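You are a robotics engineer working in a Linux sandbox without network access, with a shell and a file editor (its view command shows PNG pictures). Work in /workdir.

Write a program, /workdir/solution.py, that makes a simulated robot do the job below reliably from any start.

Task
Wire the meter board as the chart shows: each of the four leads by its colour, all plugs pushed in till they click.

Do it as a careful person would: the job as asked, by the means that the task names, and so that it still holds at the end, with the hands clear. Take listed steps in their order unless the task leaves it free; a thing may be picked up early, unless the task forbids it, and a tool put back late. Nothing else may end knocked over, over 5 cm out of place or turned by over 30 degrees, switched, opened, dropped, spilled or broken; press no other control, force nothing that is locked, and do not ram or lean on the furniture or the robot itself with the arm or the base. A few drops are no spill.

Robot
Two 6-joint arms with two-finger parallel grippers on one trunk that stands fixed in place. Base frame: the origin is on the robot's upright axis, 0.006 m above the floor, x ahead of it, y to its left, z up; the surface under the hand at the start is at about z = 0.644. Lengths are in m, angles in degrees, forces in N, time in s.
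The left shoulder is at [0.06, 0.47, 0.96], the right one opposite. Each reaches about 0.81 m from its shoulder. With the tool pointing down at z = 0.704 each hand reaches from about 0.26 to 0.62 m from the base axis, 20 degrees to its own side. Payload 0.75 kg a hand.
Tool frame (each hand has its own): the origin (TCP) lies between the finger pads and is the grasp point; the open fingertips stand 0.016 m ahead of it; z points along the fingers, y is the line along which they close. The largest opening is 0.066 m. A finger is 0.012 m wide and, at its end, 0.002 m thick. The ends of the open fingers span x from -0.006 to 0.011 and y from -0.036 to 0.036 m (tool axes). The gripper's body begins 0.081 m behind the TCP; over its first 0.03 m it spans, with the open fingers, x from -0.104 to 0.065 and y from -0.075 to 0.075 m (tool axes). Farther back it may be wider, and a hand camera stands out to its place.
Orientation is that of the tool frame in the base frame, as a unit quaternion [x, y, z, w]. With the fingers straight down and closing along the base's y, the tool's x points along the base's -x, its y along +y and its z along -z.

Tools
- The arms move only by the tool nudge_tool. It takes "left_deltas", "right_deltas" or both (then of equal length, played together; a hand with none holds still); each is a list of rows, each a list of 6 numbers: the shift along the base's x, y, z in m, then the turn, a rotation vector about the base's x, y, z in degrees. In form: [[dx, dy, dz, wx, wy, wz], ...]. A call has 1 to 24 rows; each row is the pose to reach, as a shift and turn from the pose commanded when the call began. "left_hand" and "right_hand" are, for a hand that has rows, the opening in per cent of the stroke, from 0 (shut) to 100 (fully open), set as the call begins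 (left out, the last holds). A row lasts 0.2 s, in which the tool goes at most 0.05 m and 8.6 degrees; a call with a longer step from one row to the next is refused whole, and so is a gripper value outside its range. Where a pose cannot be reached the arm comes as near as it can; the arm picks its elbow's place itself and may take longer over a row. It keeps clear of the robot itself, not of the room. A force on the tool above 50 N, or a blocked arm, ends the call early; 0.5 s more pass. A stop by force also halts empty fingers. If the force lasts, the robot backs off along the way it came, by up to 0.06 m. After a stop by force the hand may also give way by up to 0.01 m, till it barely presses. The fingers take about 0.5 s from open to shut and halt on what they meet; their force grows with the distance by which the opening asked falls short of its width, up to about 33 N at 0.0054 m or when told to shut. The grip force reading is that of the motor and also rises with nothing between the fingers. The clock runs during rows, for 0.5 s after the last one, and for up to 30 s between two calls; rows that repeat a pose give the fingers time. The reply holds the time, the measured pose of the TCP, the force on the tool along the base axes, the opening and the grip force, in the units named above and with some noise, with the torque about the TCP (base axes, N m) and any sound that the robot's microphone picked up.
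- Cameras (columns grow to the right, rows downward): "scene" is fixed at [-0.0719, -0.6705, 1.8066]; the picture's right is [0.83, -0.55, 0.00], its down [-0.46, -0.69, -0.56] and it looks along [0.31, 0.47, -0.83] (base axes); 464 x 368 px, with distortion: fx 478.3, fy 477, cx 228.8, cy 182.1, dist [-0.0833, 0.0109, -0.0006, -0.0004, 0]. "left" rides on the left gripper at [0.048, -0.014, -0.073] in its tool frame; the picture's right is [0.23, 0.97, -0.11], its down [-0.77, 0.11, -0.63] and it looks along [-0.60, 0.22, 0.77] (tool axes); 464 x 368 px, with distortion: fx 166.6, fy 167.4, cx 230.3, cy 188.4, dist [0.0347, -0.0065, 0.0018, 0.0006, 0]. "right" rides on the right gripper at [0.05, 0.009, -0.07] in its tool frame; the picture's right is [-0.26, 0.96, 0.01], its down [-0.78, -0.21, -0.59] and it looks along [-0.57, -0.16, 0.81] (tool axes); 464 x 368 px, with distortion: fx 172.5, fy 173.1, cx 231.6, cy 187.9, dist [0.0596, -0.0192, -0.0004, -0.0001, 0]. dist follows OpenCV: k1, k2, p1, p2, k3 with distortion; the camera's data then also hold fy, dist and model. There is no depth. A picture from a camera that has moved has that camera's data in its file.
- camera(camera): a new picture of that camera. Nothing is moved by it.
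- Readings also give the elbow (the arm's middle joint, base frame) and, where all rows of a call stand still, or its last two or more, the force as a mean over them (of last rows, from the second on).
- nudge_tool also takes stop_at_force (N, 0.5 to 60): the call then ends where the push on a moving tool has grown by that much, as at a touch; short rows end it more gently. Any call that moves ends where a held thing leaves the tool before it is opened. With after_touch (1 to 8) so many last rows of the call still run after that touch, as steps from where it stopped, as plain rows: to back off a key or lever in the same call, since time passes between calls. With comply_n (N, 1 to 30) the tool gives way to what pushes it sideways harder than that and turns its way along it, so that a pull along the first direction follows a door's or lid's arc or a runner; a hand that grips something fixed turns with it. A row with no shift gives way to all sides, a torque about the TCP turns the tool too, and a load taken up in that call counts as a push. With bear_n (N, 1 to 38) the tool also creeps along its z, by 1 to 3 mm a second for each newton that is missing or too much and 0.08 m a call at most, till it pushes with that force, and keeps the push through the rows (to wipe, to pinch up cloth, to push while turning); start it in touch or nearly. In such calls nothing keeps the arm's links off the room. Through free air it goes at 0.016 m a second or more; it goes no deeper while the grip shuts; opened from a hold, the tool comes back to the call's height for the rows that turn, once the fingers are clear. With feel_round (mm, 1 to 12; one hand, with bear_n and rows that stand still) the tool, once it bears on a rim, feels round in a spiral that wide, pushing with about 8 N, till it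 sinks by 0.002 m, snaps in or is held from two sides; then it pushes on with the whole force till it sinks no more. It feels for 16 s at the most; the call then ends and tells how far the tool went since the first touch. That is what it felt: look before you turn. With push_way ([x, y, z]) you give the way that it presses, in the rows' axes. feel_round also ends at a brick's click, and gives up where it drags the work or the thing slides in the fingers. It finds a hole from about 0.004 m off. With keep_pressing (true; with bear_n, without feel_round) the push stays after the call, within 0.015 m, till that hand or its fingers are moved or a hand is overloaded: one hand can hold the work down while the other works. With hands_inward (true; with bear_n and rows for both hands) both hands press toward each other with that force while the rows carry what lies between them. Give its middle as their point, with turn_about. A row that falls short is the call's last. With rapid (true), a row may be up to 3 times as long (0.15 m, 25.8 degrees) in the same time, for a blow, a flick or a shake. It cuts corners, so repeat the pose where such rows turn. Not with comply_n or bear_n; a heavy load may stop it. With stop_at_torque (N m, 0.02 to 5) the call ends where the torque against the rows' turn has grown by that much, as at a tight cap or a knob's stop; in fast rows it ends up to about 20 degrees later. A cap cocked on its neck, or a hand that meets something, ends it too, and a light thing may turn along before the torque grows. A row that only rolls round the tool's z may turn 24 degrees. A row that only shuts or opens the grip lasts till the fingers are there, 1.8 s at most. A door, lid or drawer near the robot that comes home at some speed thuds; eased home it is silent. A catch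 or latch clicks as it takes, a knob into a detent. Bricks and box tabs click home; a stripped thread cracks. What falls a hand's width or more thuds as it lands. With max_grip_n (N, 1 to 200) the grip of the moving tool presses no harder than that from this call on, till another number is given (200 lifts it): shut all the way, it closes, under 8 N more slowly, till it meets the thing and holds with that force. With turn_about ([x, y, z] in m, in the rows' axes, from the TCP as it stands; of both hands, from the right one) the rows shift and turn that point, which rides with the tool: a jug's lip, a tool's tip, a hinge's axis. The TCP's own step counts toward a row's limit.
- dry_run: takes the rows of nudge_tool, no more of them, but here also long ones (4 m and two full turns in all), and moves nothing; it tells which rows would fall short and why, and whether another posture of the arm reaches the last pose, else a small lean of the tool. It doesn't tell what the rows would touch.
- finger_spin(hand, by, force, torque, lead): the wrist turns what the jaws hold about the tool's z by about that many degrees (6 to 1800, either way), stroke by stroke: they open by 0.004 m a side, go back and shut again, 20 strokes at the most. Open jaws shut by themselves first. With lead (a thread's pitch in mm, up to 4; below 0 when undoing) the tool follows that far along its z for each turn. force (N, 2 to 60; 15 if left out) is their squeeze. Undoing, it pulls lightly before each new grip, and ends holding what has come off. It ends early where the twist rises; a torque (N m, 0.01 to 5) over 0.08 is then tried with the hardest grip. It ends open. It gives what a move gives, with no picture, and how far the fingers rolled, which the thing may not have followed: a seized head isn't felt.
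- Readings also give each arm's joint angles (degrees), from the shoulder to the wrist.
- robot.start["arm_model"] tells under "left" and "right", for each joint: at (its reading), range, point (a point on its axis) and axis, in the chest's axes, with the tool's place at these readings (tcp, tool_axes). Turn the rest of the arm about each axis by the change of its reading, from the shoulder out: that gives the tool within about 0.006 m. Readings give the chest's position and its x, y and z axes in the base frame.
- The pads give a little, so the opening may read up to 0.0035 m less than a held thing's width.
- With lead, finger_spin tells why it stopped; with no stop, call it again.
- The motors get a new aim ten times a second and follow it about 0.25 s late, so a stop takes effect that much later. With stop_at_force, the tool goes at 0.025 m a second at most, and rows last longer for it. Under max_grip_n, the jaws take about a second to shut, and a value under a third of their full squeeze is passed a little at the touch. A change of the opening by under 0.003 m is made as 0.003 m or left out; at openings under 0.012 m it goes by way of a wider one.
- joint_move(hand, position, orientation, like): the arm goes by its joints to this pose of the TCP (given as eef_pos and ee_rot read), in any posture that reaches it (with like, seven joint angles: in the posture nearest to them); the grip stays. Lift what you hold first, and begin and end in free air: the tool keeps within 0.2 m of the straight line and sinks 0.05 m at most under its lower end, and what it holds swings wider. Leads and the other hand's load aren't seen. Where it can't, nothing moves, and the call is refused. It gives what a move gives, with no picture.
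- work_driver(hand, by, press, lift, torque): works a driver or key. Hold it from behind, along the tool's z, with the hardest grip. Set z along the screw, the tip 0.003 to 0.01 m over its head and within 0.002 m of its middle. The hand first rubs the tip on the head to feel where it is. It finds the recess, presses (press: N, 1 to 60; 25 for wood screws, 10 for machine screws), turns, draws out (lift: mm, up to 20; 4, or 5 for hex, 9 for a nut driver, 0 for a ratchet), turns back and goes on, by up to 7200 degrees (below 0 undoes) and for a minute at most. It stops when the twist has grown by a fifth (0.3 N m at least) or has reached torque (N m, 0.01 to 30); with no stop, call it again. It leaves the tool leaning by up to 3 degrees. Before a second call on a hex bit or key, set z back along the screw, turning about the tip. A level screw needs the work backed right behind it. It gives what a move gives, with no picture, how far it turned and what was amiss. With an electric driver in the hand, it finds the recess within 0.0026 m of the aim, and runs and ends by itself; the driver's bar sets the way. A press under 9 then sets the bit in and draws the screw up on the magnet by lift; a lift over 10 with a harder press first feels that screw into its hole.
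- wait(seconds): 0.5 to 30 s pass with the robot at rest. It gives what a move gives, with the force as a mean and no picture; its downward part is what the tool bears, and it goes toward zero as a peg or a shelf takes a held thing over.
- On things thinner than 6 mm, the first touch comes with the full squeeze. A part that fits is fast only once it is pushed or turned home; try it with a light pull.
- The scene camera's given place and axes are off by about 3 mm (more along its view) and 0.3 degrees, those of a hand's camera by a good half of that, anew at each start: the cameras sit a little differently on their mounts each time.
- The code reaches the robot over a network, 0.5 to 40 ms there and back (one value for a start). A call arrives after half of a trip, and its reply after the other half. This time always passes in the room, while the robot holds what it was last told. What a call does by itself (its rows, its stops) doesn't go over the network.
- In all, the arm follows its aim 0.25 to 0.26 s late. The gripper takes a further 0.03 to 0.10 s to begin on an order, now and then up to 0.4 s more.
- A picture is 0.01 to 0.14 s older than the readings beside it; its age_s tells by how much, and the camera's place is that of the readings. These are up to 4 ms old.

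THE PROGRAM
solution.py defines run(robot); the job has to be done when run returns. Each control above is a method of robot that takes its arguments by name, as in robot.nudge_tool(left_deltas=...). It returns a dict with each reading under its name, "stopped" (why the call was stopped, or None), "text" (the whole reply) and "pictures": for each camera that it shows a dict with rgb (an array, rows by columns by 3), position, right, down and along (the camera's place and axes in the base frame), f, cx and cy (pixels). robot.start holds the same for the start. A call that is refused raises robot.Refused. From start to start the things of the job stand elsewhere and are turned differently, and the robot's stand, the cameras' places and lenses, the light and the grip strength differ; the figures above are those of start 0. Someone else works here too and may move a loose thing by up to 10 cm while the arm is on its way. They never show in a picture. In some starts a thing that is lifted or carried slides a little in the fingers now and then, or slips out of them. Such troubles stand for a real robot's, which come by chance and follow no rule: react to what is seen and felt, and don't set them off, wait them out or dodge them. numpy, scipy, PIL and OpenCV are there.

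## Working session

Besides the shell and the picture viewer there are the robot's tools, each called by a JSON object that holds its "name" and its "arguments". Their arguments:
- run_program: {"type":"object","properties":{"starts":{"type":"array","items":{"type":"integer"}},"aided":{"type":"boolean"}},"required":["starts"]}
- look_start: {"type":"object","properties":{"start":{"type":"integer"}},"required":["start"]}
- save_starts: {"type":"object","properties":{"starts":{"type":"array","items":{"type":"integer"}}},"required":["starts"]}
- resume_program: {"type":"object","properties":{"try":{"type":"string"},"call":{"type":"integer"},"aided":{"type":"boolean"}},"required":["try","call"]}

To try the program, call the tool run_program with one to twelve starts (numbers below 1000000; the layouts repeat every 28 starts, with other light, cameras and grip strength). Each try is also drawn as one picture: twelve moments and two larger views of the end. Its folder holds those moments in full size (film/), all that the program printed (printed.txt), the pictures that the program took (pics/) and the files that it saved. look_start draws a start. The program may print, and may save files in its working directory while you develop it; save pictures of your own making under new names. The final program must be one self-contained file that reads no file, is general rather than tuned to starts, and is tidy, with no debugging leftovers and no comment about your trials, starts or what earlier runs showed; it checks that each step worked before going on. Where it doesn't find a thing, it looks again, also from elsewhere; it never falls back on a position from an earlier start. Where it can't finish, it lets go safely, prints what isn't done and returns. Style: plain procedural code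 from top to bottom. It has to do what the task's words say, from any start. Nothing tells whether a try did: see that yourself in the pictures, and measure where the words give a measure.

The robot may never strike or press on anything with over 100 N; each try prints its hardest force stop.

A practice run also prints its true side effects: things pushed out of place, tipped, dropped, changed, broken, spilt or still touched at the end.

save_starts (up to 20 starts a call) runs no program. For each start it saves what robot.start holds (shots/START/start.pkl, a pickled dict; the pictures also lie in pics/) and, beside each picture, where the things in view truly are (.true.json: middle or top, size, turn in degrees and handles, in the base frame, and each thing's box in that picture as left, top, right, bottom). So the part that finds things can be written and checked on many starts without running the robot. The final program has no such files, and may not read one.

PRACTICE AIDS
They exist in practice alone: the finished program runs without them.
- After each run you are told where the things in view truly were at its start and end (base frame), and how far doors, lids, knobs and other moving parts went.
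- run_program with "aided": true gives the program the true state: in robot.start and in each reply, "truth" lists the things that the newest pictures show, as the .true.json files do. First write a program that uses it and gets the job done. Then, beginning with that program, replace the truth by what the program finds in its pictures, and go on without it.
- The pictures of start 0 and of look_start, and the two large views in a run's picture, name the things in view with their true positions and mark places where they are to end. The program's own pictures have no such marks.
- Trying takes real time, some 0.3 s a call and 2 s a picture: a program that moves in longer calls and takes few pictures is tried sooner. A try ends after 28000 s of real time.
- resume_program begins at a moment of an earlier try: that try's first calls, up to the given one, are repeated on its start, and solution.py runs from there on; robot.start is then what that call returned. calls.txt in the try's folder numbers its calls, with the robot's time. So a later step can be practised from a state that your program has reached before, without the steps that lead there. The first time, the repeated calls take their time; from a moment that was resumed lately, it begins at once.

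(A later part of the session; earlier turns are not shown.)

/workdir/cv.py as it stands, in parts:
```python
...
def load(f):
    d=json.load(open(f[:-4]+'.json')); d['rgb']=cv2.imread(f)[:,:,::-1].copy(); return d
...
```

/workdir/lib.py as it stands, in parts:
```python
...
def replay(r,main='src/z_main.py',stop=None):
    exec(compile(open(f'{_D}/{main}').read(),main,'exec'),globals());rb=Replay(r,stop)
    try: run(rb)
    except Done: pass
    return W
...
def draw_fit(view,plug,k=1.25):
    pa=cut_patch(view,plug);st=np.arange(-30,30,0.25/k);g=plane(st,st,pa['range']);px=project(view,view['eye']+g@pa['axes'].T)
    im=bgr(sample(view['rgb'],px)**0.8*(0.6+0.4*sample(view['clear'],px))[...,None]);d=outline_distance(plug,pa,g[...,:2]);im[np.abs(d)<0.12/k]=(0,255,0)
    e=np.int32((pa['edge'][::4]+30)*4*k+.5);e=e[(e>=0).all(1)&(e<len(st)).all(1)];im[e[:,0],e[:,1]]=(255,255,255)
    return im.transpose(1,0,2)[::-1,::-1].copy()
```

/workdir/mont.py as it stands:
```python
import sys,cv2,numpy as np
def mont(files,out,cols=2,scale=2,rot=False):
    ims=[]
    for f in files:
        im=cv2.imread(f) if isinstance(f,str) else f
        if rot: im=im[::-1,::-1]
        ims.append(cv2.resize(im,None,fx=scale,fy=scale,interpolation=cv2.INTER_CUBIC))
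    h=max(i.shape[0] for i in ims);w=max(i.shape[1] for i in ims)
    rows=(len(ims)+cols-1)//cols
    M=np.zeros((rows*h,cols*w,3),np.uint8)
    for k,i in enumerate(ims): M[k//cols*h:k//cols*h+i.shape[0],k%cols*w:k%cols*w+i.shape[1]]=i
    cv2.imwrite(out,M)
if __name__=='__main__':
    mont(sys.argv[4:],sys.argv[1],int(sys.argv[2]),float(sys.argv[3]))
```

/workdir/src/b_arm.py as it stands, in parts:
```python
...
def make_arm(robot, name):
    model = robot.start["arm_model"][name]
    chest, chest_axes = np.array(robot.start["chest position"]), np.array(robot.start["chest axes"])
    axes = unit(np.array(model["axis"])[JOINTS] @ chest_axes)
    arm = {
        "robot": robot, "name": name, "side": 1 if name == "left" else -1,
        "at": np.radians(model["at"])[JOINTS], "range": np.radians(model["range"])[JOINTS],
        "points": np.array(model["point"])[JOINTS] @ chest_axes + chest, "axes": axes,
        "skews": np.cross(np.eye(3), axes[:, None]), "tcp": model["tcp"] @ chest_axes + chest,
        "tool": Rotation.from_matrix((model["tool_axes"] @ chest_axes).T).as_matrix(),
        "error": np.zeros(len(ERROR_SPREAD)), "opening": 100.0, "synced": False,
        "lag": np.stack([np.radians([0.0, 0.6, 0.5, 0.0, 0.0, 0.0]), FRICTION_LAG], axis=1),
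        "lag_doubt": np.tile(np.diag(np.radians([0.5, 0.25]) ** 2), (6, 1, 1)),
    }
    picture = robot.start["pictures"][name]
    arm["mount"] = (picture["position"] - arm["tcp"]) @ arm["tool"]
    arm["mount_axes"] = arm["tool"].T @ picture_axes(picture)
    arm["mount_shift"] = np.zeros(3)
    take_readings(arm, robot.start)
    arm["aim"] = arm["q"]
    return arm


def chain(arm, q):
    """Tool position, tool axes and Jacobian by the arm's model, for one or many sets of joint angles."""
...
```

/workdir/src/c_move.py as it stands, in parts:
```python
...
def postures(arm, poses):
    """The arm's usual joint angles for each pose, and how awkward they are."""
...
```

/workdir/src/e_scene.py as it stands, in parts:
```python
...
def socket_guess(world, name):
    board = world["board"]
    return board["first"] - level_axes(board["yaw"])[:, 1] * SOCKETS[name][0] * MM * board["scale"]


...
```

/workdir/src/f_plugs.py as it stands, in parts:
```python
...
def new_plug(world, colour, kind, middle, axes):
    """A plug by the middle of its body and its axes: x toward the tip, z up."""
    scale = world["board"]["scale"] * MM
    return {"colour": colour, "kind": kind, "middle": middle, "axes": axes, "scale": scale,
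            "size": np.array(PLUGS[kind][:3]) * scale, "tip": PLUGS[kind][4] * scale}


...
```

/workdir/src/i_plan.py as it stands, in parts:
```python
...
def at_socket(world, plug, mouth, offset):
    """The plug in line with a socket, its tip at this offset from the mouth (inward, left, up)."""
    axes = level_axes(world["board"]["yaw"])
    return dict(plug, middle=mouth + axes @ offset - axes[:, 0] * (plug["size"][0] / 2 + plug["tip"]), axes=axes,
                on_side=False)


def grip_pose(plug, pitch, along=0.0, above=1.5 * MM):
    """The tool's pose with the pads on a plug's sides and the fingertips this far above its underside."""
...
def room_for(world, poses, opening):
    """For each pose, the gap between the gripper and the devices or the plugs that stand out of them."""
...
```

View /workdir/runs/010_start0/film.png

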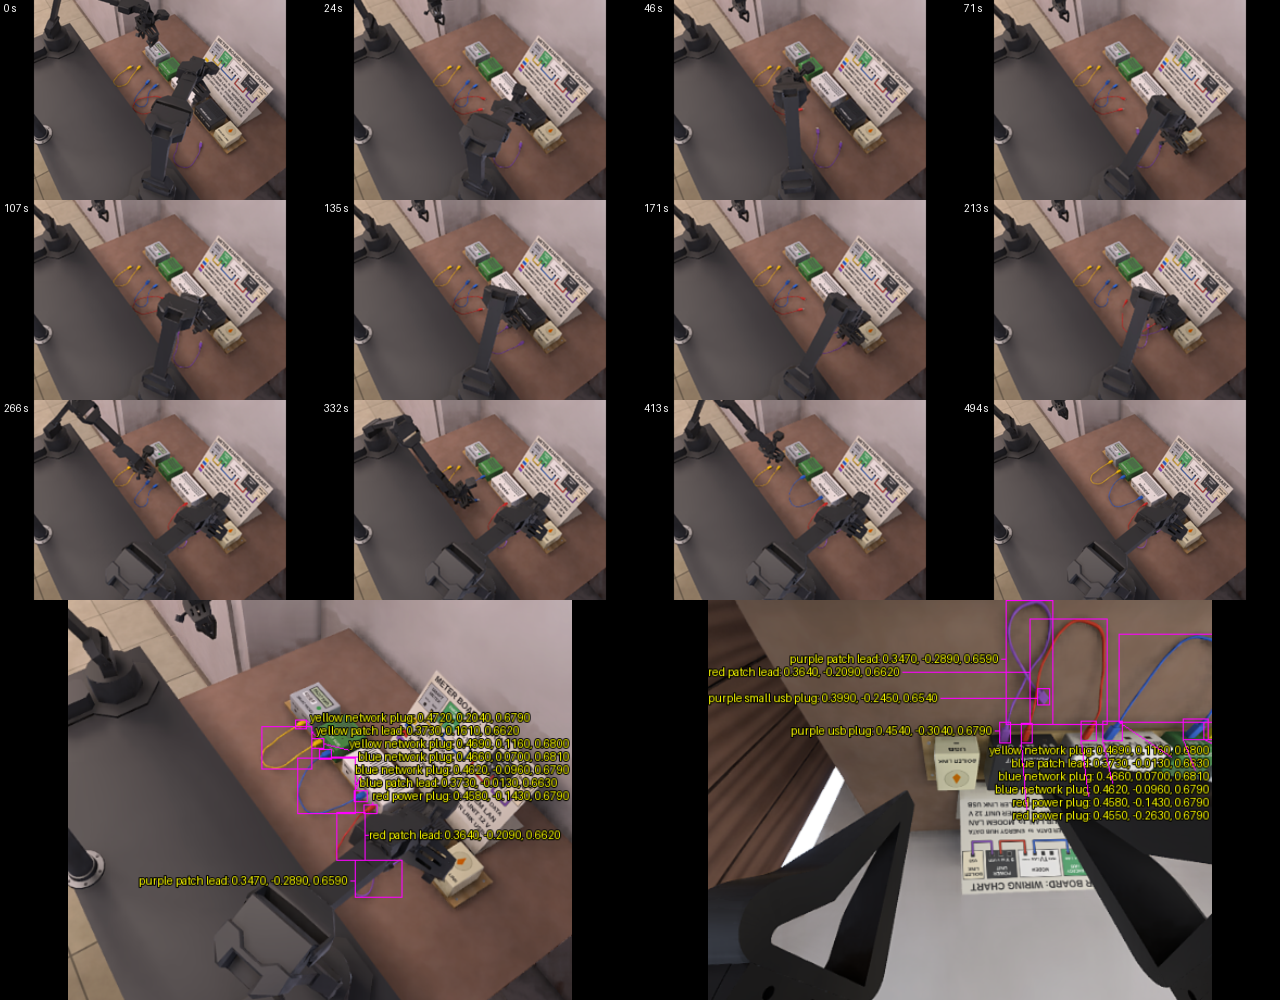

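```bash
cd /workdir && cut -c1-170 runs/010_start8/out.txt | grep -v '      push\|      near\|socket\|close\|held\|touch' | head -120
```

```text
[104] SURVEY 0.8471 {'score': 0.49300000071525574, 'first': [0.557, 0.47, 0.892], 'yaw': -0.23, 'scale': 1.075}
[104]    found yellow ['net [455.3 423.  854.7] y-47 t-0 r-4 f0.98 q0.76', 'net [440.1 336.9 855.4] y-25 t-2 r-4 f0.99 q0.69']
[104]    found blue ['net [408.2 120.  855.3] y7 t-0 r0 f0.99 q0.85', 'net [465.2 145.4 854.7] y-25 t-1 r-3 f0.98 q0.73']
[104]    found red ['pow [463.5 -77.1 853.2] y-29 t0 r1 f0.99 q0.72', 'pow [483.1 -63.7 852.5] y-53 t-1 r3 f1.00 q0.69']
[104]    found purple ['sma [ 379.2 -129.7  852.6] y47 t-1 r2 f1.00 q0.94', 'sma [ 403.  -178.3  852.3] y50 t0 r-1 f0.99 q0.90']
[107]    found yellow ['net [455.3 422.9 856. ] y-49 t0 r-3 f0.99 q0.57', 'net [439.9 338.5 855.5] y-19 t-0 r3 f0.99 q0.41']
[110]    found yellow ['net [454.9 423.1 856.8] y-49 t0 r-9 f1.00 q0.63', 'net [439.5 336.8 854.6] y-25 t0 r9 f0.99 q0.58']
[113]    found yellow ['net [454.8 423.  857.5] y-48 t1 r-10 f1.00 q0.75', 'net [439.1 337.1 855.8] y-31 t-1 r0 f1.00 q0.47']
[116]    found yellow ['net [455.1 423.1 857.3] y-48 t1 r-11 f1.00 q0.74', 'net [440.3 338.  856.3] y-27 t0 r-10 f0.99 q0.49']
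[117] PLAN yellow net [455.1 423.1 857.3] y-48 t1 r-11 f1.00 q0.74 left 22 SMART METER DATA 0.0
[125]    down -1.0 [8. 8.] False [0.71 0.62 0.05] [1.6 0.  4.1]
[126]    shut 15.62 network False net [454.7 423.4 854.3] y-47 t0 r-3 f1.00 q0.80 [ 0.97 -0.83 11.23]
[140] >> nudge_tool ['heard: snap']
[140] SEATED SMART METER DATA left 22 [-0.11  0.2  -1.13]
[146]    found yellow ['net [459.6 290.2 854.8] y-19 t-0 r2 f0.99 q0.45']
[149]    found yellow ['net [459.7 290.4 854.9] y-20 t-0 r3 f0.99 q0.47']
[152]    found yellow ['net [459.9 290.2 854.2] y-20 t-0 r4 f0.99 q0.48']
[155]    found yellow ['net [460.1 290.6 854. ] y-18 t-0 r8 f1.00 q0.59']
[158]    found yellow ['net [460.1 290.6 854. ] y-18 t-0 r8 f1.00 q0.59']
[161]    found yellow ['net [460.1 290.5 853.9] y-18 t-0 r7 f0.99 q0.60']
[164]    found yellow ['net [460.1 290.5 853.9] y-18 t-0 r7 f0.99 q0.60']
[165] PLAN yellow net [460.1 290.5 853.9] y-18 t-0 r7 f0.99 q0.60 left 22 ENERGY HUB DATA 0.0
[173]    down -1.0 [8. 8.] False [ 0.39 -0.19  0.12] [ 1.6 -0.7  4.1]
[174]    shut 15.62 network False net [460.1 291.4 854.6] y-18 t-0 r-2 f1.00 q0.76 [ 1.09 -0.05 11.16]
[187] >> nudge_tool ['heard: snap']
[187] SEATED ENERGY HUB DATA left 22 [-0.09 -0.08 -0.73]
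[193]    found blue ['net [408.4 120.3 854.7] y7 t-0 r1 f0.99 q0.88', 'net [466.  145.8 853.4] y-25 t-0 r4 f0.99 q0.76']
[194] PLAN blue net [408.4 120.3 854.7] y7 t-0 r1 f0.99 q0.88 left 41 MODEM LAN 0.19
[202]    down -1.0 [8. 8.] False [-0.72 -0.23 -1.12] [ 0.6 -1.2  4.7]
[203]    shut 15.62 network False net [408.  119.7 855.3] y8 t-0 r-1 f1.00 q0.88 [ 0.21  0.81 12.85]
[218] >> nudge_tool ['heard: snap']
[218] SEATED MODEM LAN left 41 [ 0.8  -0.01  0.11]
[224]    found blue ['net [505.7 177.  853.6] y10 t-0 r1 f0.98 q0.78']
[225] PLAN blue net [505.7 177.  853.6] y10 t-0 r1 f0.98 q0.78 left 22 ENERGY HUB LAN 0.0
[233]    down -1.0 [8. 8.] False [ 1.31 -1.12  1.31] [ 1.5 -0.8  2.3]
[234]    shut 15.62 network False net [504.  176.3 854.9] y9 t1 r1 f1.00 q0.90 [ 2.3   1.53 12.19]
[246] >> nudge_tool ['heard: snap']
[246] SEATED ENERGY HUB LAN left 22 [-0.98 -0.13  0.14]
[254]    found purple ['sma [ 402.5 -178.2  853. ] y49 t-0 r-1 f0.99 q0.80', 'usb [ 378.9 -129.6  853.1] y47 t-0 r0 f0.99 q0.79']
[255] PLAN purple sma [ 402.5 -178.2  853. ] y49 t-0 r-1 f0.99 q0.80 right 22 BOILER LINK USB 0.0
[263]    down -1.0 [8. 8.] False [-1.06  0.84  1.43] [0.8 1.1 3.5]
[264]    shut 12.83 small usb False sma [ 403.5 -179.1  851.7] y51 t0 r1 f1.00 q0.90 [ 2.08 -1.29 14.06]
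[275] >> nudge_tool ['heard: snap']
[275] SEATED BOILER LINK USB right 22 [-1.28  0.   -0.44]
[281]    found purple ['usb [ 392.  -117.6  853.5] y71 t-0 r1 f0.99 q0.86']
[282] PLAN purple usb [ 392.  -117.6  853.5] y71 t-0 r1 f0.99 q0.86 right 22 POWER UNIT USB 0.0
[290]    down -1.0 [8. 8.] False [-2.11  1.81 -0.57] [0.4 1.  4. ]
[291]    shut 16.55 usb False usb [ 392.8 -119.   852.7] y72 t-0 r0 f0.99 q0.88 [ 1.97 -2.39 11.74]
[303] >> nudge_tool ['heard: snap']
[303] SEATED POWER UNIT USB right 22 [-2.45 -0.16 -0.21]
[309]    found red ['pow [462.3 -77.5 854.1] y-29 t0 r1 f0.99 q0.66', 'pow [481.7 -64.2 853.9] y-54 t-0 r1 f0.99 q0.64']
[310] PLAN red pow [462.3 -77.5 854.1] y-29 t0 r1 f0.99 q0.66 right 22 POWER UNIT 12 V 0.1
[318]    down -7.0 [6. 8.] False [ 1.52  1.5  -1.36] [1.5 2.  3.5]
[319]    shut 12.65 power False pow [461.7 -75.5 854.9] y-28 t1 r-1 f0.99 q0.86 [-4.69 -1.15 12.4 ]
[331] >> nudge_tool ['heard: snap']
[331] SEATED POWER UNIT 12 V right 22 [-1.9   0.14 -0.57]
[337]    found red ['pow [521.2 -56.6 853.3] y-1 t-0 r0 f0.98 q0.76']
[338] PLAN red pow [521.2 -56.6 853.3] y-1 t-0 r0 f0.98 q0.76 right 48 MODEM POWER 0.74
[349]    down -1.0 [8. 8.] False [-0.42  1.52  4.31] [2.3 1.6 2.5]
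[350]    down -1.0 [8. 8.] False [ 1.02 -1.22  0.98] [-2.7 -1.2  3.8]
[351]    shut 12.65 power False pow [522.9 -57.1 852.5] y-3 t1 r-2 f0.99 q0.81 [ 3.57  0.74 13.61]
[367]    found red ['pow [480.3   5.5 853.1] y29 t0 r-2 f0.99 q0.76']
[370] PLAN red pow [480.3   5.5 853.1] y29 t0 r-2 f0.99 q0.76 right 48 MODEM POWER 0.85
[378]    down -1.0 [8. 8.] False [1.31 0.56 1.98] [0.3 1.1 1.8]
[379]    down -1.0 [8. 8.] False [-2.36  1.87  1.79] [-1.3  0.7  3.2]
[380]    down -1.0 [8. 8.] False [ 3.08 -0.7   1.44] [0.  1.2 3.8]
[381]    shut 12.65 power False pow [484.1   5.9 851.1] y29 t1 r-0 f0.99 q0.84 [ 5.07  4.47 12.9 ]
[397]    found red ['pow [484.6   9.2 853. ] y32 t-0 r-2 f0.98 q0.71']
[400] PLAN red pow [484.6   9.2 853. ] y32 t-0 r-2 f0.98 q0.71 right 48 MODEM POWER 0.91
[408]    down -1.0 [8. 8.] False [ 1.22 -0.07  2.31] [1.  0.7 2.7]
[409]    down -1.0 [8. 8.] False [0.4  0.63 1.04] [-0.2  1.8  3.2]
[410]    shut 12.65 power False pow [486.7   8.7 852.7] y31 t-1 r-1 f0.99 q0.78 [ 3.31 -0.41 13.9 ]
[426]    found red ['pow [488.8   9.6 853.2] y33 t0 r-2 f0.98 q0.73']
[429] PLAN red pow [488.8   9.6 853.2] y33 t0 r-2 f0.98 q0.73 right 48 MODEM POWER 0.94
[437]    down -1.0 [8. 8.] False [ 1.08 -0.32  1.  ] [-1.5  1.3  5.6]
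[438]    shut 12.65 power False pow [492.2   9.9 851.8] y32 t-0 r-1 f0.99 q0.82 [ 4.    3.56 13.06]
[454]    found red ['pow [486.9  11.4 853.1] y33 t0 r-2 f0.99 q0.76']
[457] PLAN red pow [486.9  11.4 853.1] y33 t0 r-2 f0.99 q0.76 right 48 MODEM POWER 0.93
[465]    down -1.0 [8. 8.] False [ 2.98 -1.75  0.33] [-1.   0.7  3.6]
[466]    down -1.0 [8. 8.] False [-1.22  1.89  0.18] [ 0.1 -0.4  4.7]
[467]    shut 12.65 power False pow [488.6  10.7 852.8] y32 t-0 r-2 f0.99 q0.82 [ 2.66 -2.15 12.93]
[483]    found red ['pow [489.4   9.  853. ] y31 t-0 r-2 f0.98 q0.72']
[486] PLAN red pow [489.4   9.  853. ] y31 t-0 r-2 f0.98 q0.72 right 48 MODEM POWER 0.89
[494]    down -1.0 [8. 8.] False [0.21 1.01 0.4 ] [-0.3 -0.4  3.8]
[495]    shut 12.65 power False pow [491.4   9.3 852.3] y31 t-0 r-1 f0.99 q0.82 [ 3.23 -0.09 13.07]
[511]    found red ['pow [488.5  11.8 853.3] y32 t0 r-2 f0.99 q0.77']
[514] PLAN red pow [488.5  11.8 853.3] y32 t0 r-2 f0.99 q0.77 right 48 MODEM POWER 0.9
[522]    down -1.0 [8. 8.] False [ 0.33 -0.21  0.68] [-0.6 -0.1  3.4]
[523]    shut 12.65 power False pow [491.2  11.6 852.2] y31 t-1 r-1 f0.99 q0.81 [ 2.88  1.04 13.51]
[539]    found red ['pow [479.6   4.8 853.2] y29 t0 r-2 f0.98 q0.74']
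[542] PLAN red pow [479.6   4.8 853.2] y29 t0 r-2 f0.98 q0.74 right 48 MODEM POWER 0.85
[550]    down -1.0 [8. 8.] False [1.52 0.99 1.89] [0.5 1.3 2.7]
[551]    down -1.0 [8. 8.] False [1.68 0.71 1.86] [-0.4  1.4  4.1]
[552]    down -1.0 [8. 8.] False [-0.41  0.69  1.53] [-2.1 -1.5  5.3]
[553]    shut 12.65 power False pow [483.9   5.5 851. ] y28 t0 r-1 f0.99 q0.85 [ 3.62 -0.97 14.64]
[569]    found red ['pow [479.5   5.3 853.3] y29 t0 r-2 f0.98 q0.68']
[572] PLAN red pow [479.5   5.3 853.3] y29 t0 r-2 f0.98 q0.68 right 48 MODEM POWER 0.84
[580]    down -1.0 [8. 8.] False [ 0.79 -1.31  1.6 ] [0.4 0.8 4. ]
[581]    shut 12.65 power False pow [483.1   6.1 851.3] y29 t1 r-1 f0.99 q0.81 [ 3.33  2.63 14.54]
[597]    found red ['pow [478.3   4.7 853.2] y30 t0 r-2 f0.99 q0.76']
[600] PLAN red pow [478.3   4.7 853.2] y30 t0 r-2 f0.99 q0.76 right 48 MODEM POWER 0.86
[608]    down -1.0 [8. 8.] False [-0.8   0.7   4.09] [1.5 1.2 2.4]
[609]    down -1.0 [8. 8.] False [ 1.81 -0.96  3.04] [0.3 0.6 2.2]
[610]    down -1.0 [8. 8.] False [-0.71  1.73  0.58] [1.5 0.7 3.1]
[611]    shut 12.65 power False pow [480.5   4.4 852.3] y29 t-1 r-2 f0.99 q0.79 [ 3.07 -1.03 13.47]
[627]    found red ['pow [488.8   9.6 853.4] y32 t0 r-2 f0.99 q0.73']
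[630] PLAN red pow [488.8   9.6 853.4] y32 t0 r-2 f0.99 q0.73 right 48 MODEM POWER 0.9
[638]    down -1.0 [8. 8.] False [1.15 0.7  0.76] [ 0.2 -0.2  4.1]
[639]    shut 12.65 power False pow [492.    9.6 851.9] y32 t0 r-2 f0.99 q0.84 [ 3.56  0.56 13.18]
[655]    found red ['pow [479.4   6.2 853.3] y30 t0 r-2 f0.97 q0.67']
[658] PLAN red pow [479.4   6.2 853.3] y30 t0 r-2 f0.97 q0.67 right 48 MODEM POWER 0.87
[666]    down -1.0 [8. 8.] False [ 0.75 -0.08  0.7 ] [0.5 1.7 4.3]
[667]    shut 12.65 power False pow [482.    6.  852.2] y29 t0 r-2 f0.99 q0.76 [ 3.    1.73 13.41]
[683]    found red ['pow [479.5   4.8 853.3] y29 t0 r-2 f0.98 q0.73']
[686] PLAN red pow [479.5   4.8 853.3] y29 t0 r-2 f0.98 q0.73 right 48 MODEM POWER 0.84
[694]    down -1.0 [8. 8.] False [ 1.14 -1.74  1.26] [0.1 0.5 4.1]
[695]    shut 12.65 power False pow [482.7   5.  851.6] y28 t-0 r-3 f0.99 q0.79 [ 3.33  2.05 13.97]
[708] real 896
```

```bash
cd /workdir && cat > t2.py <<'EOF'
from lib import *
W=pickle.load(open('v/w0.pkl','rb'));W['seated']={}
arm=W['arms'][1];print(np.degrees(arm['range']).T)
plug=dict(new_plug(W,'purple','small usb',None,None),on_side=False)
for name in ['BOILER LINK USB','POWER UNIT USB']:
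  for p in (-5,0,5,12,17,22,32,41,48):
    pose=grip_pose(at_socket(W,plug,socket_guess(W,name),[0,0,0]),p)
    q,c=postures(arm,[pose]);print(name,p,np.degrees(q[0]).round(),c,room_for(W,[grip_pose(at_socket(W,plug,socket_guess(W,name),[plug['tip'],0,0]),p)],0.014)*1000+3)
EOF
python3 t2.py; sed -n '/^\[144\]/,/^\[157\] SEA/p' runs/010_start0/out.txt | cut -c1-150;  sed -n '/^\[432\]/,/^\[452\] SEA/p' runs/010_start0/out.txt | cut -c1-150
```

```text
[[-175. -104.    2. -175. -105. -175.]
 [ 175.   70.  178.  175.  126.  175.]]
BOILER LINK USB -5 [ 11.  43. 103.  -1.  40.  13.] [0.01] [-7.35]
BOILER LINK USB 0 [ 12.  41. 107.  -2.  33.  15.] [0.01] [-4.63]
BOILER LINK USB 5 [ 12.  39. 112.  -5.  25.  18.] [0.08] [-1.77]
BOILER LINK USB 12 [ 13.  37. 118. -14.  14.  28.] [0.56] [2.39]
BOILER LINK USB 17 [ 14.  37. 121. -41.   8.  54.] [1.09] [5.42]
BOILER LINK USB 22 [  15.   37.  125. -118.    7.  133.] [2.32] [6.58]
BOILER LINK USB 32 [  16.   38.  131. -157.   22.  173.] [6.2] [6.47]
BOILER LINK USB 41 [  18.   41.  135. -162.   38.  175.] [75.65] [6.51]
BOILER LINK USB 48 [  19.   45.  136. -162.   50.  175.] [112.06] [6.63]
POWER UNIT USB -5 [23. 46. 95.  1. 44. 24.] [0.01] [-7.35]
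POWER UNIT USB 0 [ 24.  44. 100.  -2.  37.  27.] [0.] [-4.63]
POWER UNIT USB 5 [ 25.  42. 104.  -7.  30.  32.] [0.] [-1.77]
POWER UNIT USB 12 [ 26.  40. 110. -18.  21.  44.] [0.23] [2.39]
POWER UNIT USB 17 [ 28.  40. 113. -36.  15.  63.] [0.51] [5.42]
POWER UNIT USB 22 [ 29.  39. 117. -69.  12.  97.] [0.7] [6.58]
POWER UNIT USB 32 [  32.   40.  122. -123.   20.  153.] [2.68] [6.47]
POWER UNIT USB 41 [  35.   43.  126. -137.   33.  170.] [3.93] [6.51]
POWER UNIT USB 48 [  37.   46.  127. -140.   44.  175.] [21.78] [6.63]
[144]    held usb [ 434.5 -300.6  678.7] y-2 t-0 r0 f0.99 q0.77 [0.67 0.67 0.11] [0.67 0.67 0.12] [ 0.   -0.09 -0.03]
[145]       near [0. 0.] [-2.47  0.21 -0.38] [-0.1   0.19]
[146]     touch 0 [-1.08  0.35 -2.  ] [-9.9 -1.8  5. ]
[147]       push 4.0 [-0.99  0.38 -2.76] [-14.4  -3.    6.1] False
[148]       push 8.0 [-0.59  0.79 -3.66] [-19.3  -1.6   8. ] False
[149]       push 12.0 [-0.64  0.63 -5.11] [-25.4  -2.5  11.6] False
[151]    held usb [ 435.3 -302.2  674.9] y-2 t-1 r-1 f0.99 q0.79 [-0.24 -0.16  0.22] [-0.03 -0.18 -0.  ] [ 0.   -0.06  0.03]
[152]       near [0.  0.8] [-2.14 -0.38  0.45] [0.09 0.36]
[153]     touch 1 [0.97 0.66 0.75] [-11.1  -3.6   9.6]
[154]       push 4.0 [1.79 0.76 0.73] [-11.4  -1.7   6.6] False
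[155]       push 8.0 [2.97 0.63 0.67] [-18.7  -3.8   8.8] False
[156]       push 12.0 [5.43 0.54 0.83] [-19.4  -1.9   5.5] False
[157] >> nudge_tool ['heard: snap']
[157]       push 13.5 [7.22 0.38 0.66] [-25.   -3.    8.3] True
[157] SEATED POWER UNIT USB right 12 [-1.11  0.38  0.66]
[432]    held net [446.  208.5 675.7] y-2 t-0 r0 f0.99 q0.76 [ 0.26  0.05 -0.81] [-0.24 -0.06 -0.22] [0.01 0.17 0.05]
[433]       near [0. 0.] [-4.14  0.19 -1.31] [-0.09  0.65]
[434]       near [0. 0.] [-4.3   0.23 -0.56] [-0.21  0.93]
[435]     touch 0 [-4.13 -0.15 -3.39] [-14.5   5.3   6.7]
[436]       push 4.0 [-4.2  -0.49 -4.07] [-15.1   5.7   6.5] False
[437]       push 8.0 [-4.12 -0.55 -4.23] [-14.2  -0.2   3.7] False
[438]       push 12.0 [-4.17 -1.04 -4.94] [-25.3   4.1   9.6] False
[440]    held net [448.7 206.  669.7] y-1 t-1 r0 f0.99 q0.77 [ 0.51  0.15 -0.31] [0.14 0.07 0.13] [-0.01  0.08  0.04]
[441]       near [-0.4  2. ] [-1.64 -0.92  3.76] [0.05 0.06]
[442]       near [-0.4  2. ] [-3.23 -0.93  1.41] [0.32 0.35]
[443]     touch 1 [-3.18 -1.24  1.29] [-15.4   6.    9.5]
[444]       push 4.0 [-3.13 -1.21  1.23] [-16.9   6.    8.7] False
[445]       push 8.0 [-2.97 -1.41  1.18] [-22.3   8.9  12. ] False
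[446]       push 12.0 [-2.91 -1.43  1.02] [-30.4   8.   14.3] False
[448]    held net [450.3 206.4 678. ] y-1 t-1 r0 f0.99 q0.78 [ 0.59 -0.04 -0.39] [ 0.16 -0.13  0.11] [-0.01  0.22 -0.03]
[449]       near [0.  2.6] [-3.23 -0.99  3.41] [ 0.81 -0.05]
[450]     touch 2 [ 2.28 -0.92  3.62] [-9.   5.   6.1]
[451]       push 4.0 [ 5.67 -1.    3.73] [-8.1  2.7  2.8] False
[452] >> nudge_tool ['heard: snap']
[452]       push 5.5 [ 8.21 -0.94  3.49] [-20.2   7.2   8.7] True
[452] SEATED SMART METER DATA left 12 [-3.64 -0.94  3.49]
```

```bash
cd /workdir && cat > t2.py <<'EOF'
from lib import *
W=pickle.load(open('v/w0.pkl','rb'));W['seated']={}
arm=W['arms'][1];p=arm['points'];print(p, arm['tcp']);
qs=np.tile(arm['at'],(60,1));qs[:,2]=np.radians(np.arange(60))
tcp,axes,_=chain(arm,qs);wrist=tcp+axes@((arm["points"][4]-arm["tcp"])@arm["tool"]);s=np.linalg.norm(wrist-p[1],axis=-1)
print(np.round(s[::3]*1000), np.linalg.norm(arm["points"][4]-arm["tcp"]))
EOF
python3 t2.py; grep -A8 '^\[351\]' runs/010_start8/out.txt | cut -c1-200 | head; python3 - <<'EOF'
import pickle
s,l=pickle.load(open('/workdir/runs/010_start8/log.pkl','rb'))
for i in range(350,366): print(i,l[i][0],len(l[i][1].get('right_deltas',[])),l[i][2].get('right_joint angles'),l[i][2].get('right_eef_pos'))
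import collections;print(collections.Counter(x[0] for x in l))
EOF
```

```text
[[ 0.06 -0.47  0.91]
 [ 0.06 -0.47  0.96]
 [ 0.14 -0.41  1.25]
 [ 0.29 -0.3   1.18]
 [ 0.37 -0.25  1.15]
 [ 0.37 -0.25  1.05]] [ 0.37 -0.25  0.95]
[603. 604. 605. 606. 606. 606. 605. 604. 602. 600. 598. 595. 592. 588. 584. 580. 575. 570. 564. 558.] 0.19981446394092706
[351]    shut 12.65 power False pow [522.9 -57.1 852.5] y-3 t1 r-2 f0.99 q0.81 [ 3.57  0.74 13.61]
[356]    held pow [517.7   3.7 891.4] y-0 t-13 r-0 f0.97 q0.52 [ 0.88 -0.49 -1.18] [ 0.22 -0.41 -1.03] [ 0.01 12.58  0.  ]
[367]    found red ['pow [480.3   5.5 853.1] y29 t0 r-2 f0.99 q0.76']
[370] PLAN red pow [480.3   5.5 853.1] y29 t0 r-2 f0.99 q0.76 right 48 MODEM POWER 0.85
[373]    close pow [481.8   4.9 852.6] y29 t-0 r-1 f0.99 q0.78 [25.99 12.57 12.77] False
[376]    close pow [483.8   5.8 851.2] y29 t1 r-0 f0.99 q0.83 [26.01 12.47 12.73] False
[378]    down -1.0 [8. 8.] False [1.31 0.56 1.98] [0.3 1.1 1.8]
[379]    down -1.0 [8. 8.] False [-2.36  1.87  1.79] [-1.3  0.7  3.2]
[380]    down -1.0 [8. 8.] False [ 3.08 -0.7   1.44] [0.  1.2 3.8]
350 nudge_tool 4 [55.8, 44.8, 0.0, 72.4, -60.8, 47.7, 91.7] [0.5082, -0.0407, 0.8677]
351 nudge_tool 4 [55.8, 42.0, 0.0, 71.3, -58.1, 50.0, 87.3] [0.508, -0.0412, 0.8991]
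352 dry_run 3 None None
353 nudge_tool 5 [60.4, 48.4, 0.0, 57.1, -52.5, 56.4, 80.0] [0.4869, 0.0154, 0.9079]
354 nudge_tool 4 [59.2, 50.9, 0.0, 52.0, -51.2, 56.7, 76.8] [0.5026, 0.0186, 0.909]
355 camera 0 None None
356 dry_run 3 None None
357 nudge_tool 5 [62.8, 46.1, 0.0, 64.2, -55.8, 54.4, 86.9] [0.4611, 0.0169, 0.895]
358 nudge_tool 4 [62.8, 48.4, 0.0, 64.3, -57.1, 53.2, 89.1] [0.4612, 0.018, 0.872]
359 nudge_tool 1 [62.9, 48.5, 0.0, 64.5, -57.1, 53.1, 89.3] [0.4607, 0.0179, 0.8705]
360 nudge_tool 4 [62.9, 48.5, 0.0, 64.6, -57.1, 53.0, 89.1] [0.4607, 0.0178, 0.8704]
361 nudge_tool 6 [63.9, 42.6, 0.0, 64.0, -53.7, 57.8, 83.4] [0.4494, 0.0161, 0.9279]
362 dry_run 3 None None
363 nudge_tool 15 [16.3, -24.5, 0.0, 98.0, -3.4, 89.3, -0.6] [0.329, -0.404, 1.1526]
364 dry_run 0 None None
365 nudge_tool 0 [16.2, -24.5, 0.0, 97.9, -3.4, 89.3, -0.6] [0.329, -0.4041, 1.1527]
Counter({'nudge_tool': 400, 'dry_run': 184, 'camera': 122, 'joint_move': 2})
```

```bash
cd /workdir && grep 'held pow' runs/010_start8/out.txt | cut -c1-150; cat > lp.py <<'EOF'
# lp.py out cols scale run idx... : pictures of logged camera calls (index = the last camera call at or before idx)
import sys,pickle,cv2,glob
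from mont import mont
out,cols,scale=sys.argv[1],int(sys.argv[2]),float(sys.argv[3]);ims=[];log=None
for a in sys.argv[4:]:
    if '_' in a: log=pickle.load(open('runs/%s/log.pkl'%a.replace('_','_start'),'rb'))[1];r=a;continue
    i=min(int(a),len(log))-1
    while log[i][0]!='camera': i-=1
    im=cv2.imdecode(list(log[i][2]['pictures'].values())[0]['rgb'],1)[::-1,::-1,::-1].copy()
    cv2.putText(im,'%s %d'%(r,i+1),(4,14),0,0.5,(0,255,0));ims.append(im)
mont(ims,'v/'+out+'.png',cols,scale)
EOF
python3 lp.py a 2 1.5 010_8 356 386 324 207
```

```text
[324]    held pow [ 515.9 -136.9  892.7] y-0 t-0 r-0 f0.98 q0.60 [-0.03  0.33 -0.62] [-0.26  0.36 -0.46] [ 0.01  0.05 -0.07]
[356]    held pow [517.7   3.7 891.4] y-0 t-13 r-0 f0.97 q0.52 [ 0.88 -0.49 -1.18] [ 0.22 -0.41 -1.03] [ 0.01 12.58  0.  ]
[386]    held pow [518.5  -0.4 890.1] y-0 t-10 r0 f0.97 q0.62 [ 0.14 -0.4   0.48] [ 0.06 -0.39  0.5 ] [0.01 9.63 0.  ]
[415]    held pow [517.2  -0.1 888.4] y-0 t-9 r-0 f0.96 q0.55 [-0.63 -0.57 -0.87] [-0.63 -0.57 -0.87] [0.   9.04 0.03]
[443]    held pow [518.1   1.7 892.9] y-0 t-12 r0 f0.97 q0.60 [ 0.2  -0.64 -0.58] [-0.05 -0.61 -0.53] [ 0.01 11.7   0.  ]
[472]    held pow [520.1   0.4 890. ] y-1 t-12 r0 f0.97 q0.55 [ 0.94 -0.5  -1.93] [ 0.94 -0.5  -1.93] [ 0.01 12.15  0.01]
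[500]    held pow [518.4   3.2 890.3] y-0 t-12 r0 f0.96 q0.45 [ 0.6  -0.34 -1.64] [ 0.6  -0.34 -1.64] [ 0.   12.07  0.01]
[528]    held pow [518.    3.2 887.4] y-0 t-17 r0 f0.95 q0.45 [ 0.84 -0.26 -2.89] [ 0.84 -0.26 -2.89] [ 0.01 16.6   0.01]
[558]    held pow [517.7   3.3 893.8] y0 t-12 r1 f0.96 q0.45 [ 0.4  -0.29 -0.64] [-0.14 -0.23 -0.52] [ 0.   12.4   0.01]
[586]    held pow [518.3  -0.2 890.4] y-0 t-13 r0 f0.97 q0.56 [-0.22 -0.56 -0.51] [-0.22 -0.56 -0.51] [ 0.01 12.92  0.02]
[616]    held pow [516.5   0.5 889.3] y-0 t-9 r-1 f0.97 q0.56 [-0.12 -0.46 -0.67] [-0.12 -0.46 -0.67] [0.01 9.11 0.02]
[644]    held pow [516.3   0.5 886.7] y-0 t-10 r0 f0.96 q0.42 [-0.41 -0.23 -1.28] [-0.41 -0.23 -1.28] [0.01 9.87 0.01]
[672]    held pow [518.    1.8 890.4] y-0 t-12 r-0 f0.97 q0.56 [ 0.77 -0.52 -1.26] [ 0.36 -0.47 -1.17] [ 0.01 11.39  0.02]
[700]    held pow [517.9  -0.4 890. ] y-1 t-11 r-0 f0.96 q0.45 [ 0.02 -0.48 -0.75] [ 0.01 -0.47 -0.75] [ 0.   10.67  0.02]
```

View /workdir/v/a.png

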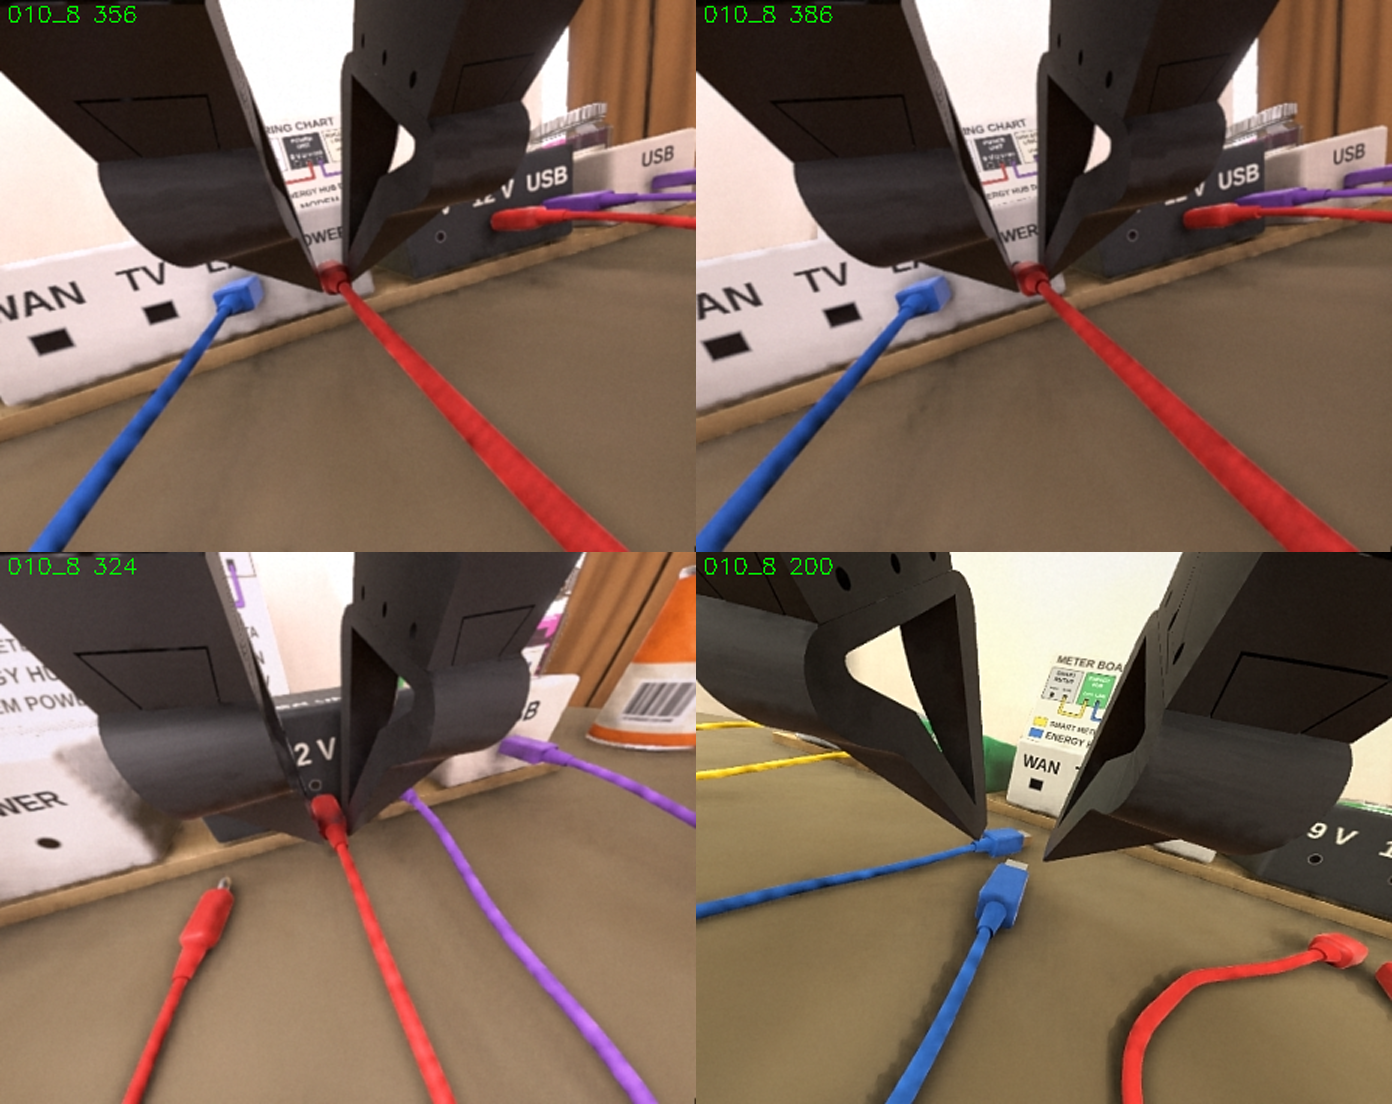

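```bash
cd /workdir && cat > t3.py <<'EOF'
from lib import *
s,l=pickle.load(open('runs/010_start8/log.pkl','rb'))
for i in (323,355,385,414,527):
    print(i,[(t['name'],t['centre'],t['yaw'],t['tilt'],t.get('size')) for t in l[i][2]['truth'] if 'power plug' in t['name']])
print(l[355][2]['truth'][0])
t=time.time();W=replay('010_8',stop=390);print(time.time()-t)
ims=[]
for a in W['arms']:
    for v,p in a['dbg'][-6:]: ims.append(draw_fit(v,p))
mont(ims,'v/a.png',6,0.8)
EOF
python3 t3.py
```

```text
323 [('red power plug', [0.508, -0.061, 0.853], -101.0, 90, [0.014, 0.014, 0.051]), ('red power plug', [0.518, -0.135, 0.89], -91.0, 89, [0.014, 0.014, 0.051])]
355 [('red power plug', [0.516, 0.007, 0.893], -89.0, 89, [0.014, 0.014, 0.051]), ('red power plug', [0.54, -0.135, 0.891], -90.0, 91, [0.014, 0.014, 0.051])]
385 [('red power plug', [0.515, 0.003, 0.891], -89.0, 89, [0.014, 0.014, 0.051]), ('red power plug', [0.54, -0.135, 0.891], -90.0, 91, [0.014, 0.014, 0.051])]
414 [('red power plug', [0.516, 0.003, 0.889], -90.0, 90, [0.014, 0.014, 0.051]), ('red power plug', [0.54, -0.135, 0.891], -90.0, 91, [0.014, 0.014, 0.051])]
527 [('red power plug', [0.516, 0.006, 0.89], -89.0, 91, [0.014, 0.014, 0.051]), ('red power plug', [0.54, -0.135, 0.892], -90.0, 91, [0.014, 0.014, 0.051])]
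{'name': 'yellow patch lead', 'centre': [0.43, 0.363, 0.868], 'corners': [[0.517, 0.408, 0.891], [0.38, 0.404, 0.854], [0.382, 0.329, 0.853], [0.517, 0.306, 0.889]], 'top_z': 0.891}
60.10029458999634
```

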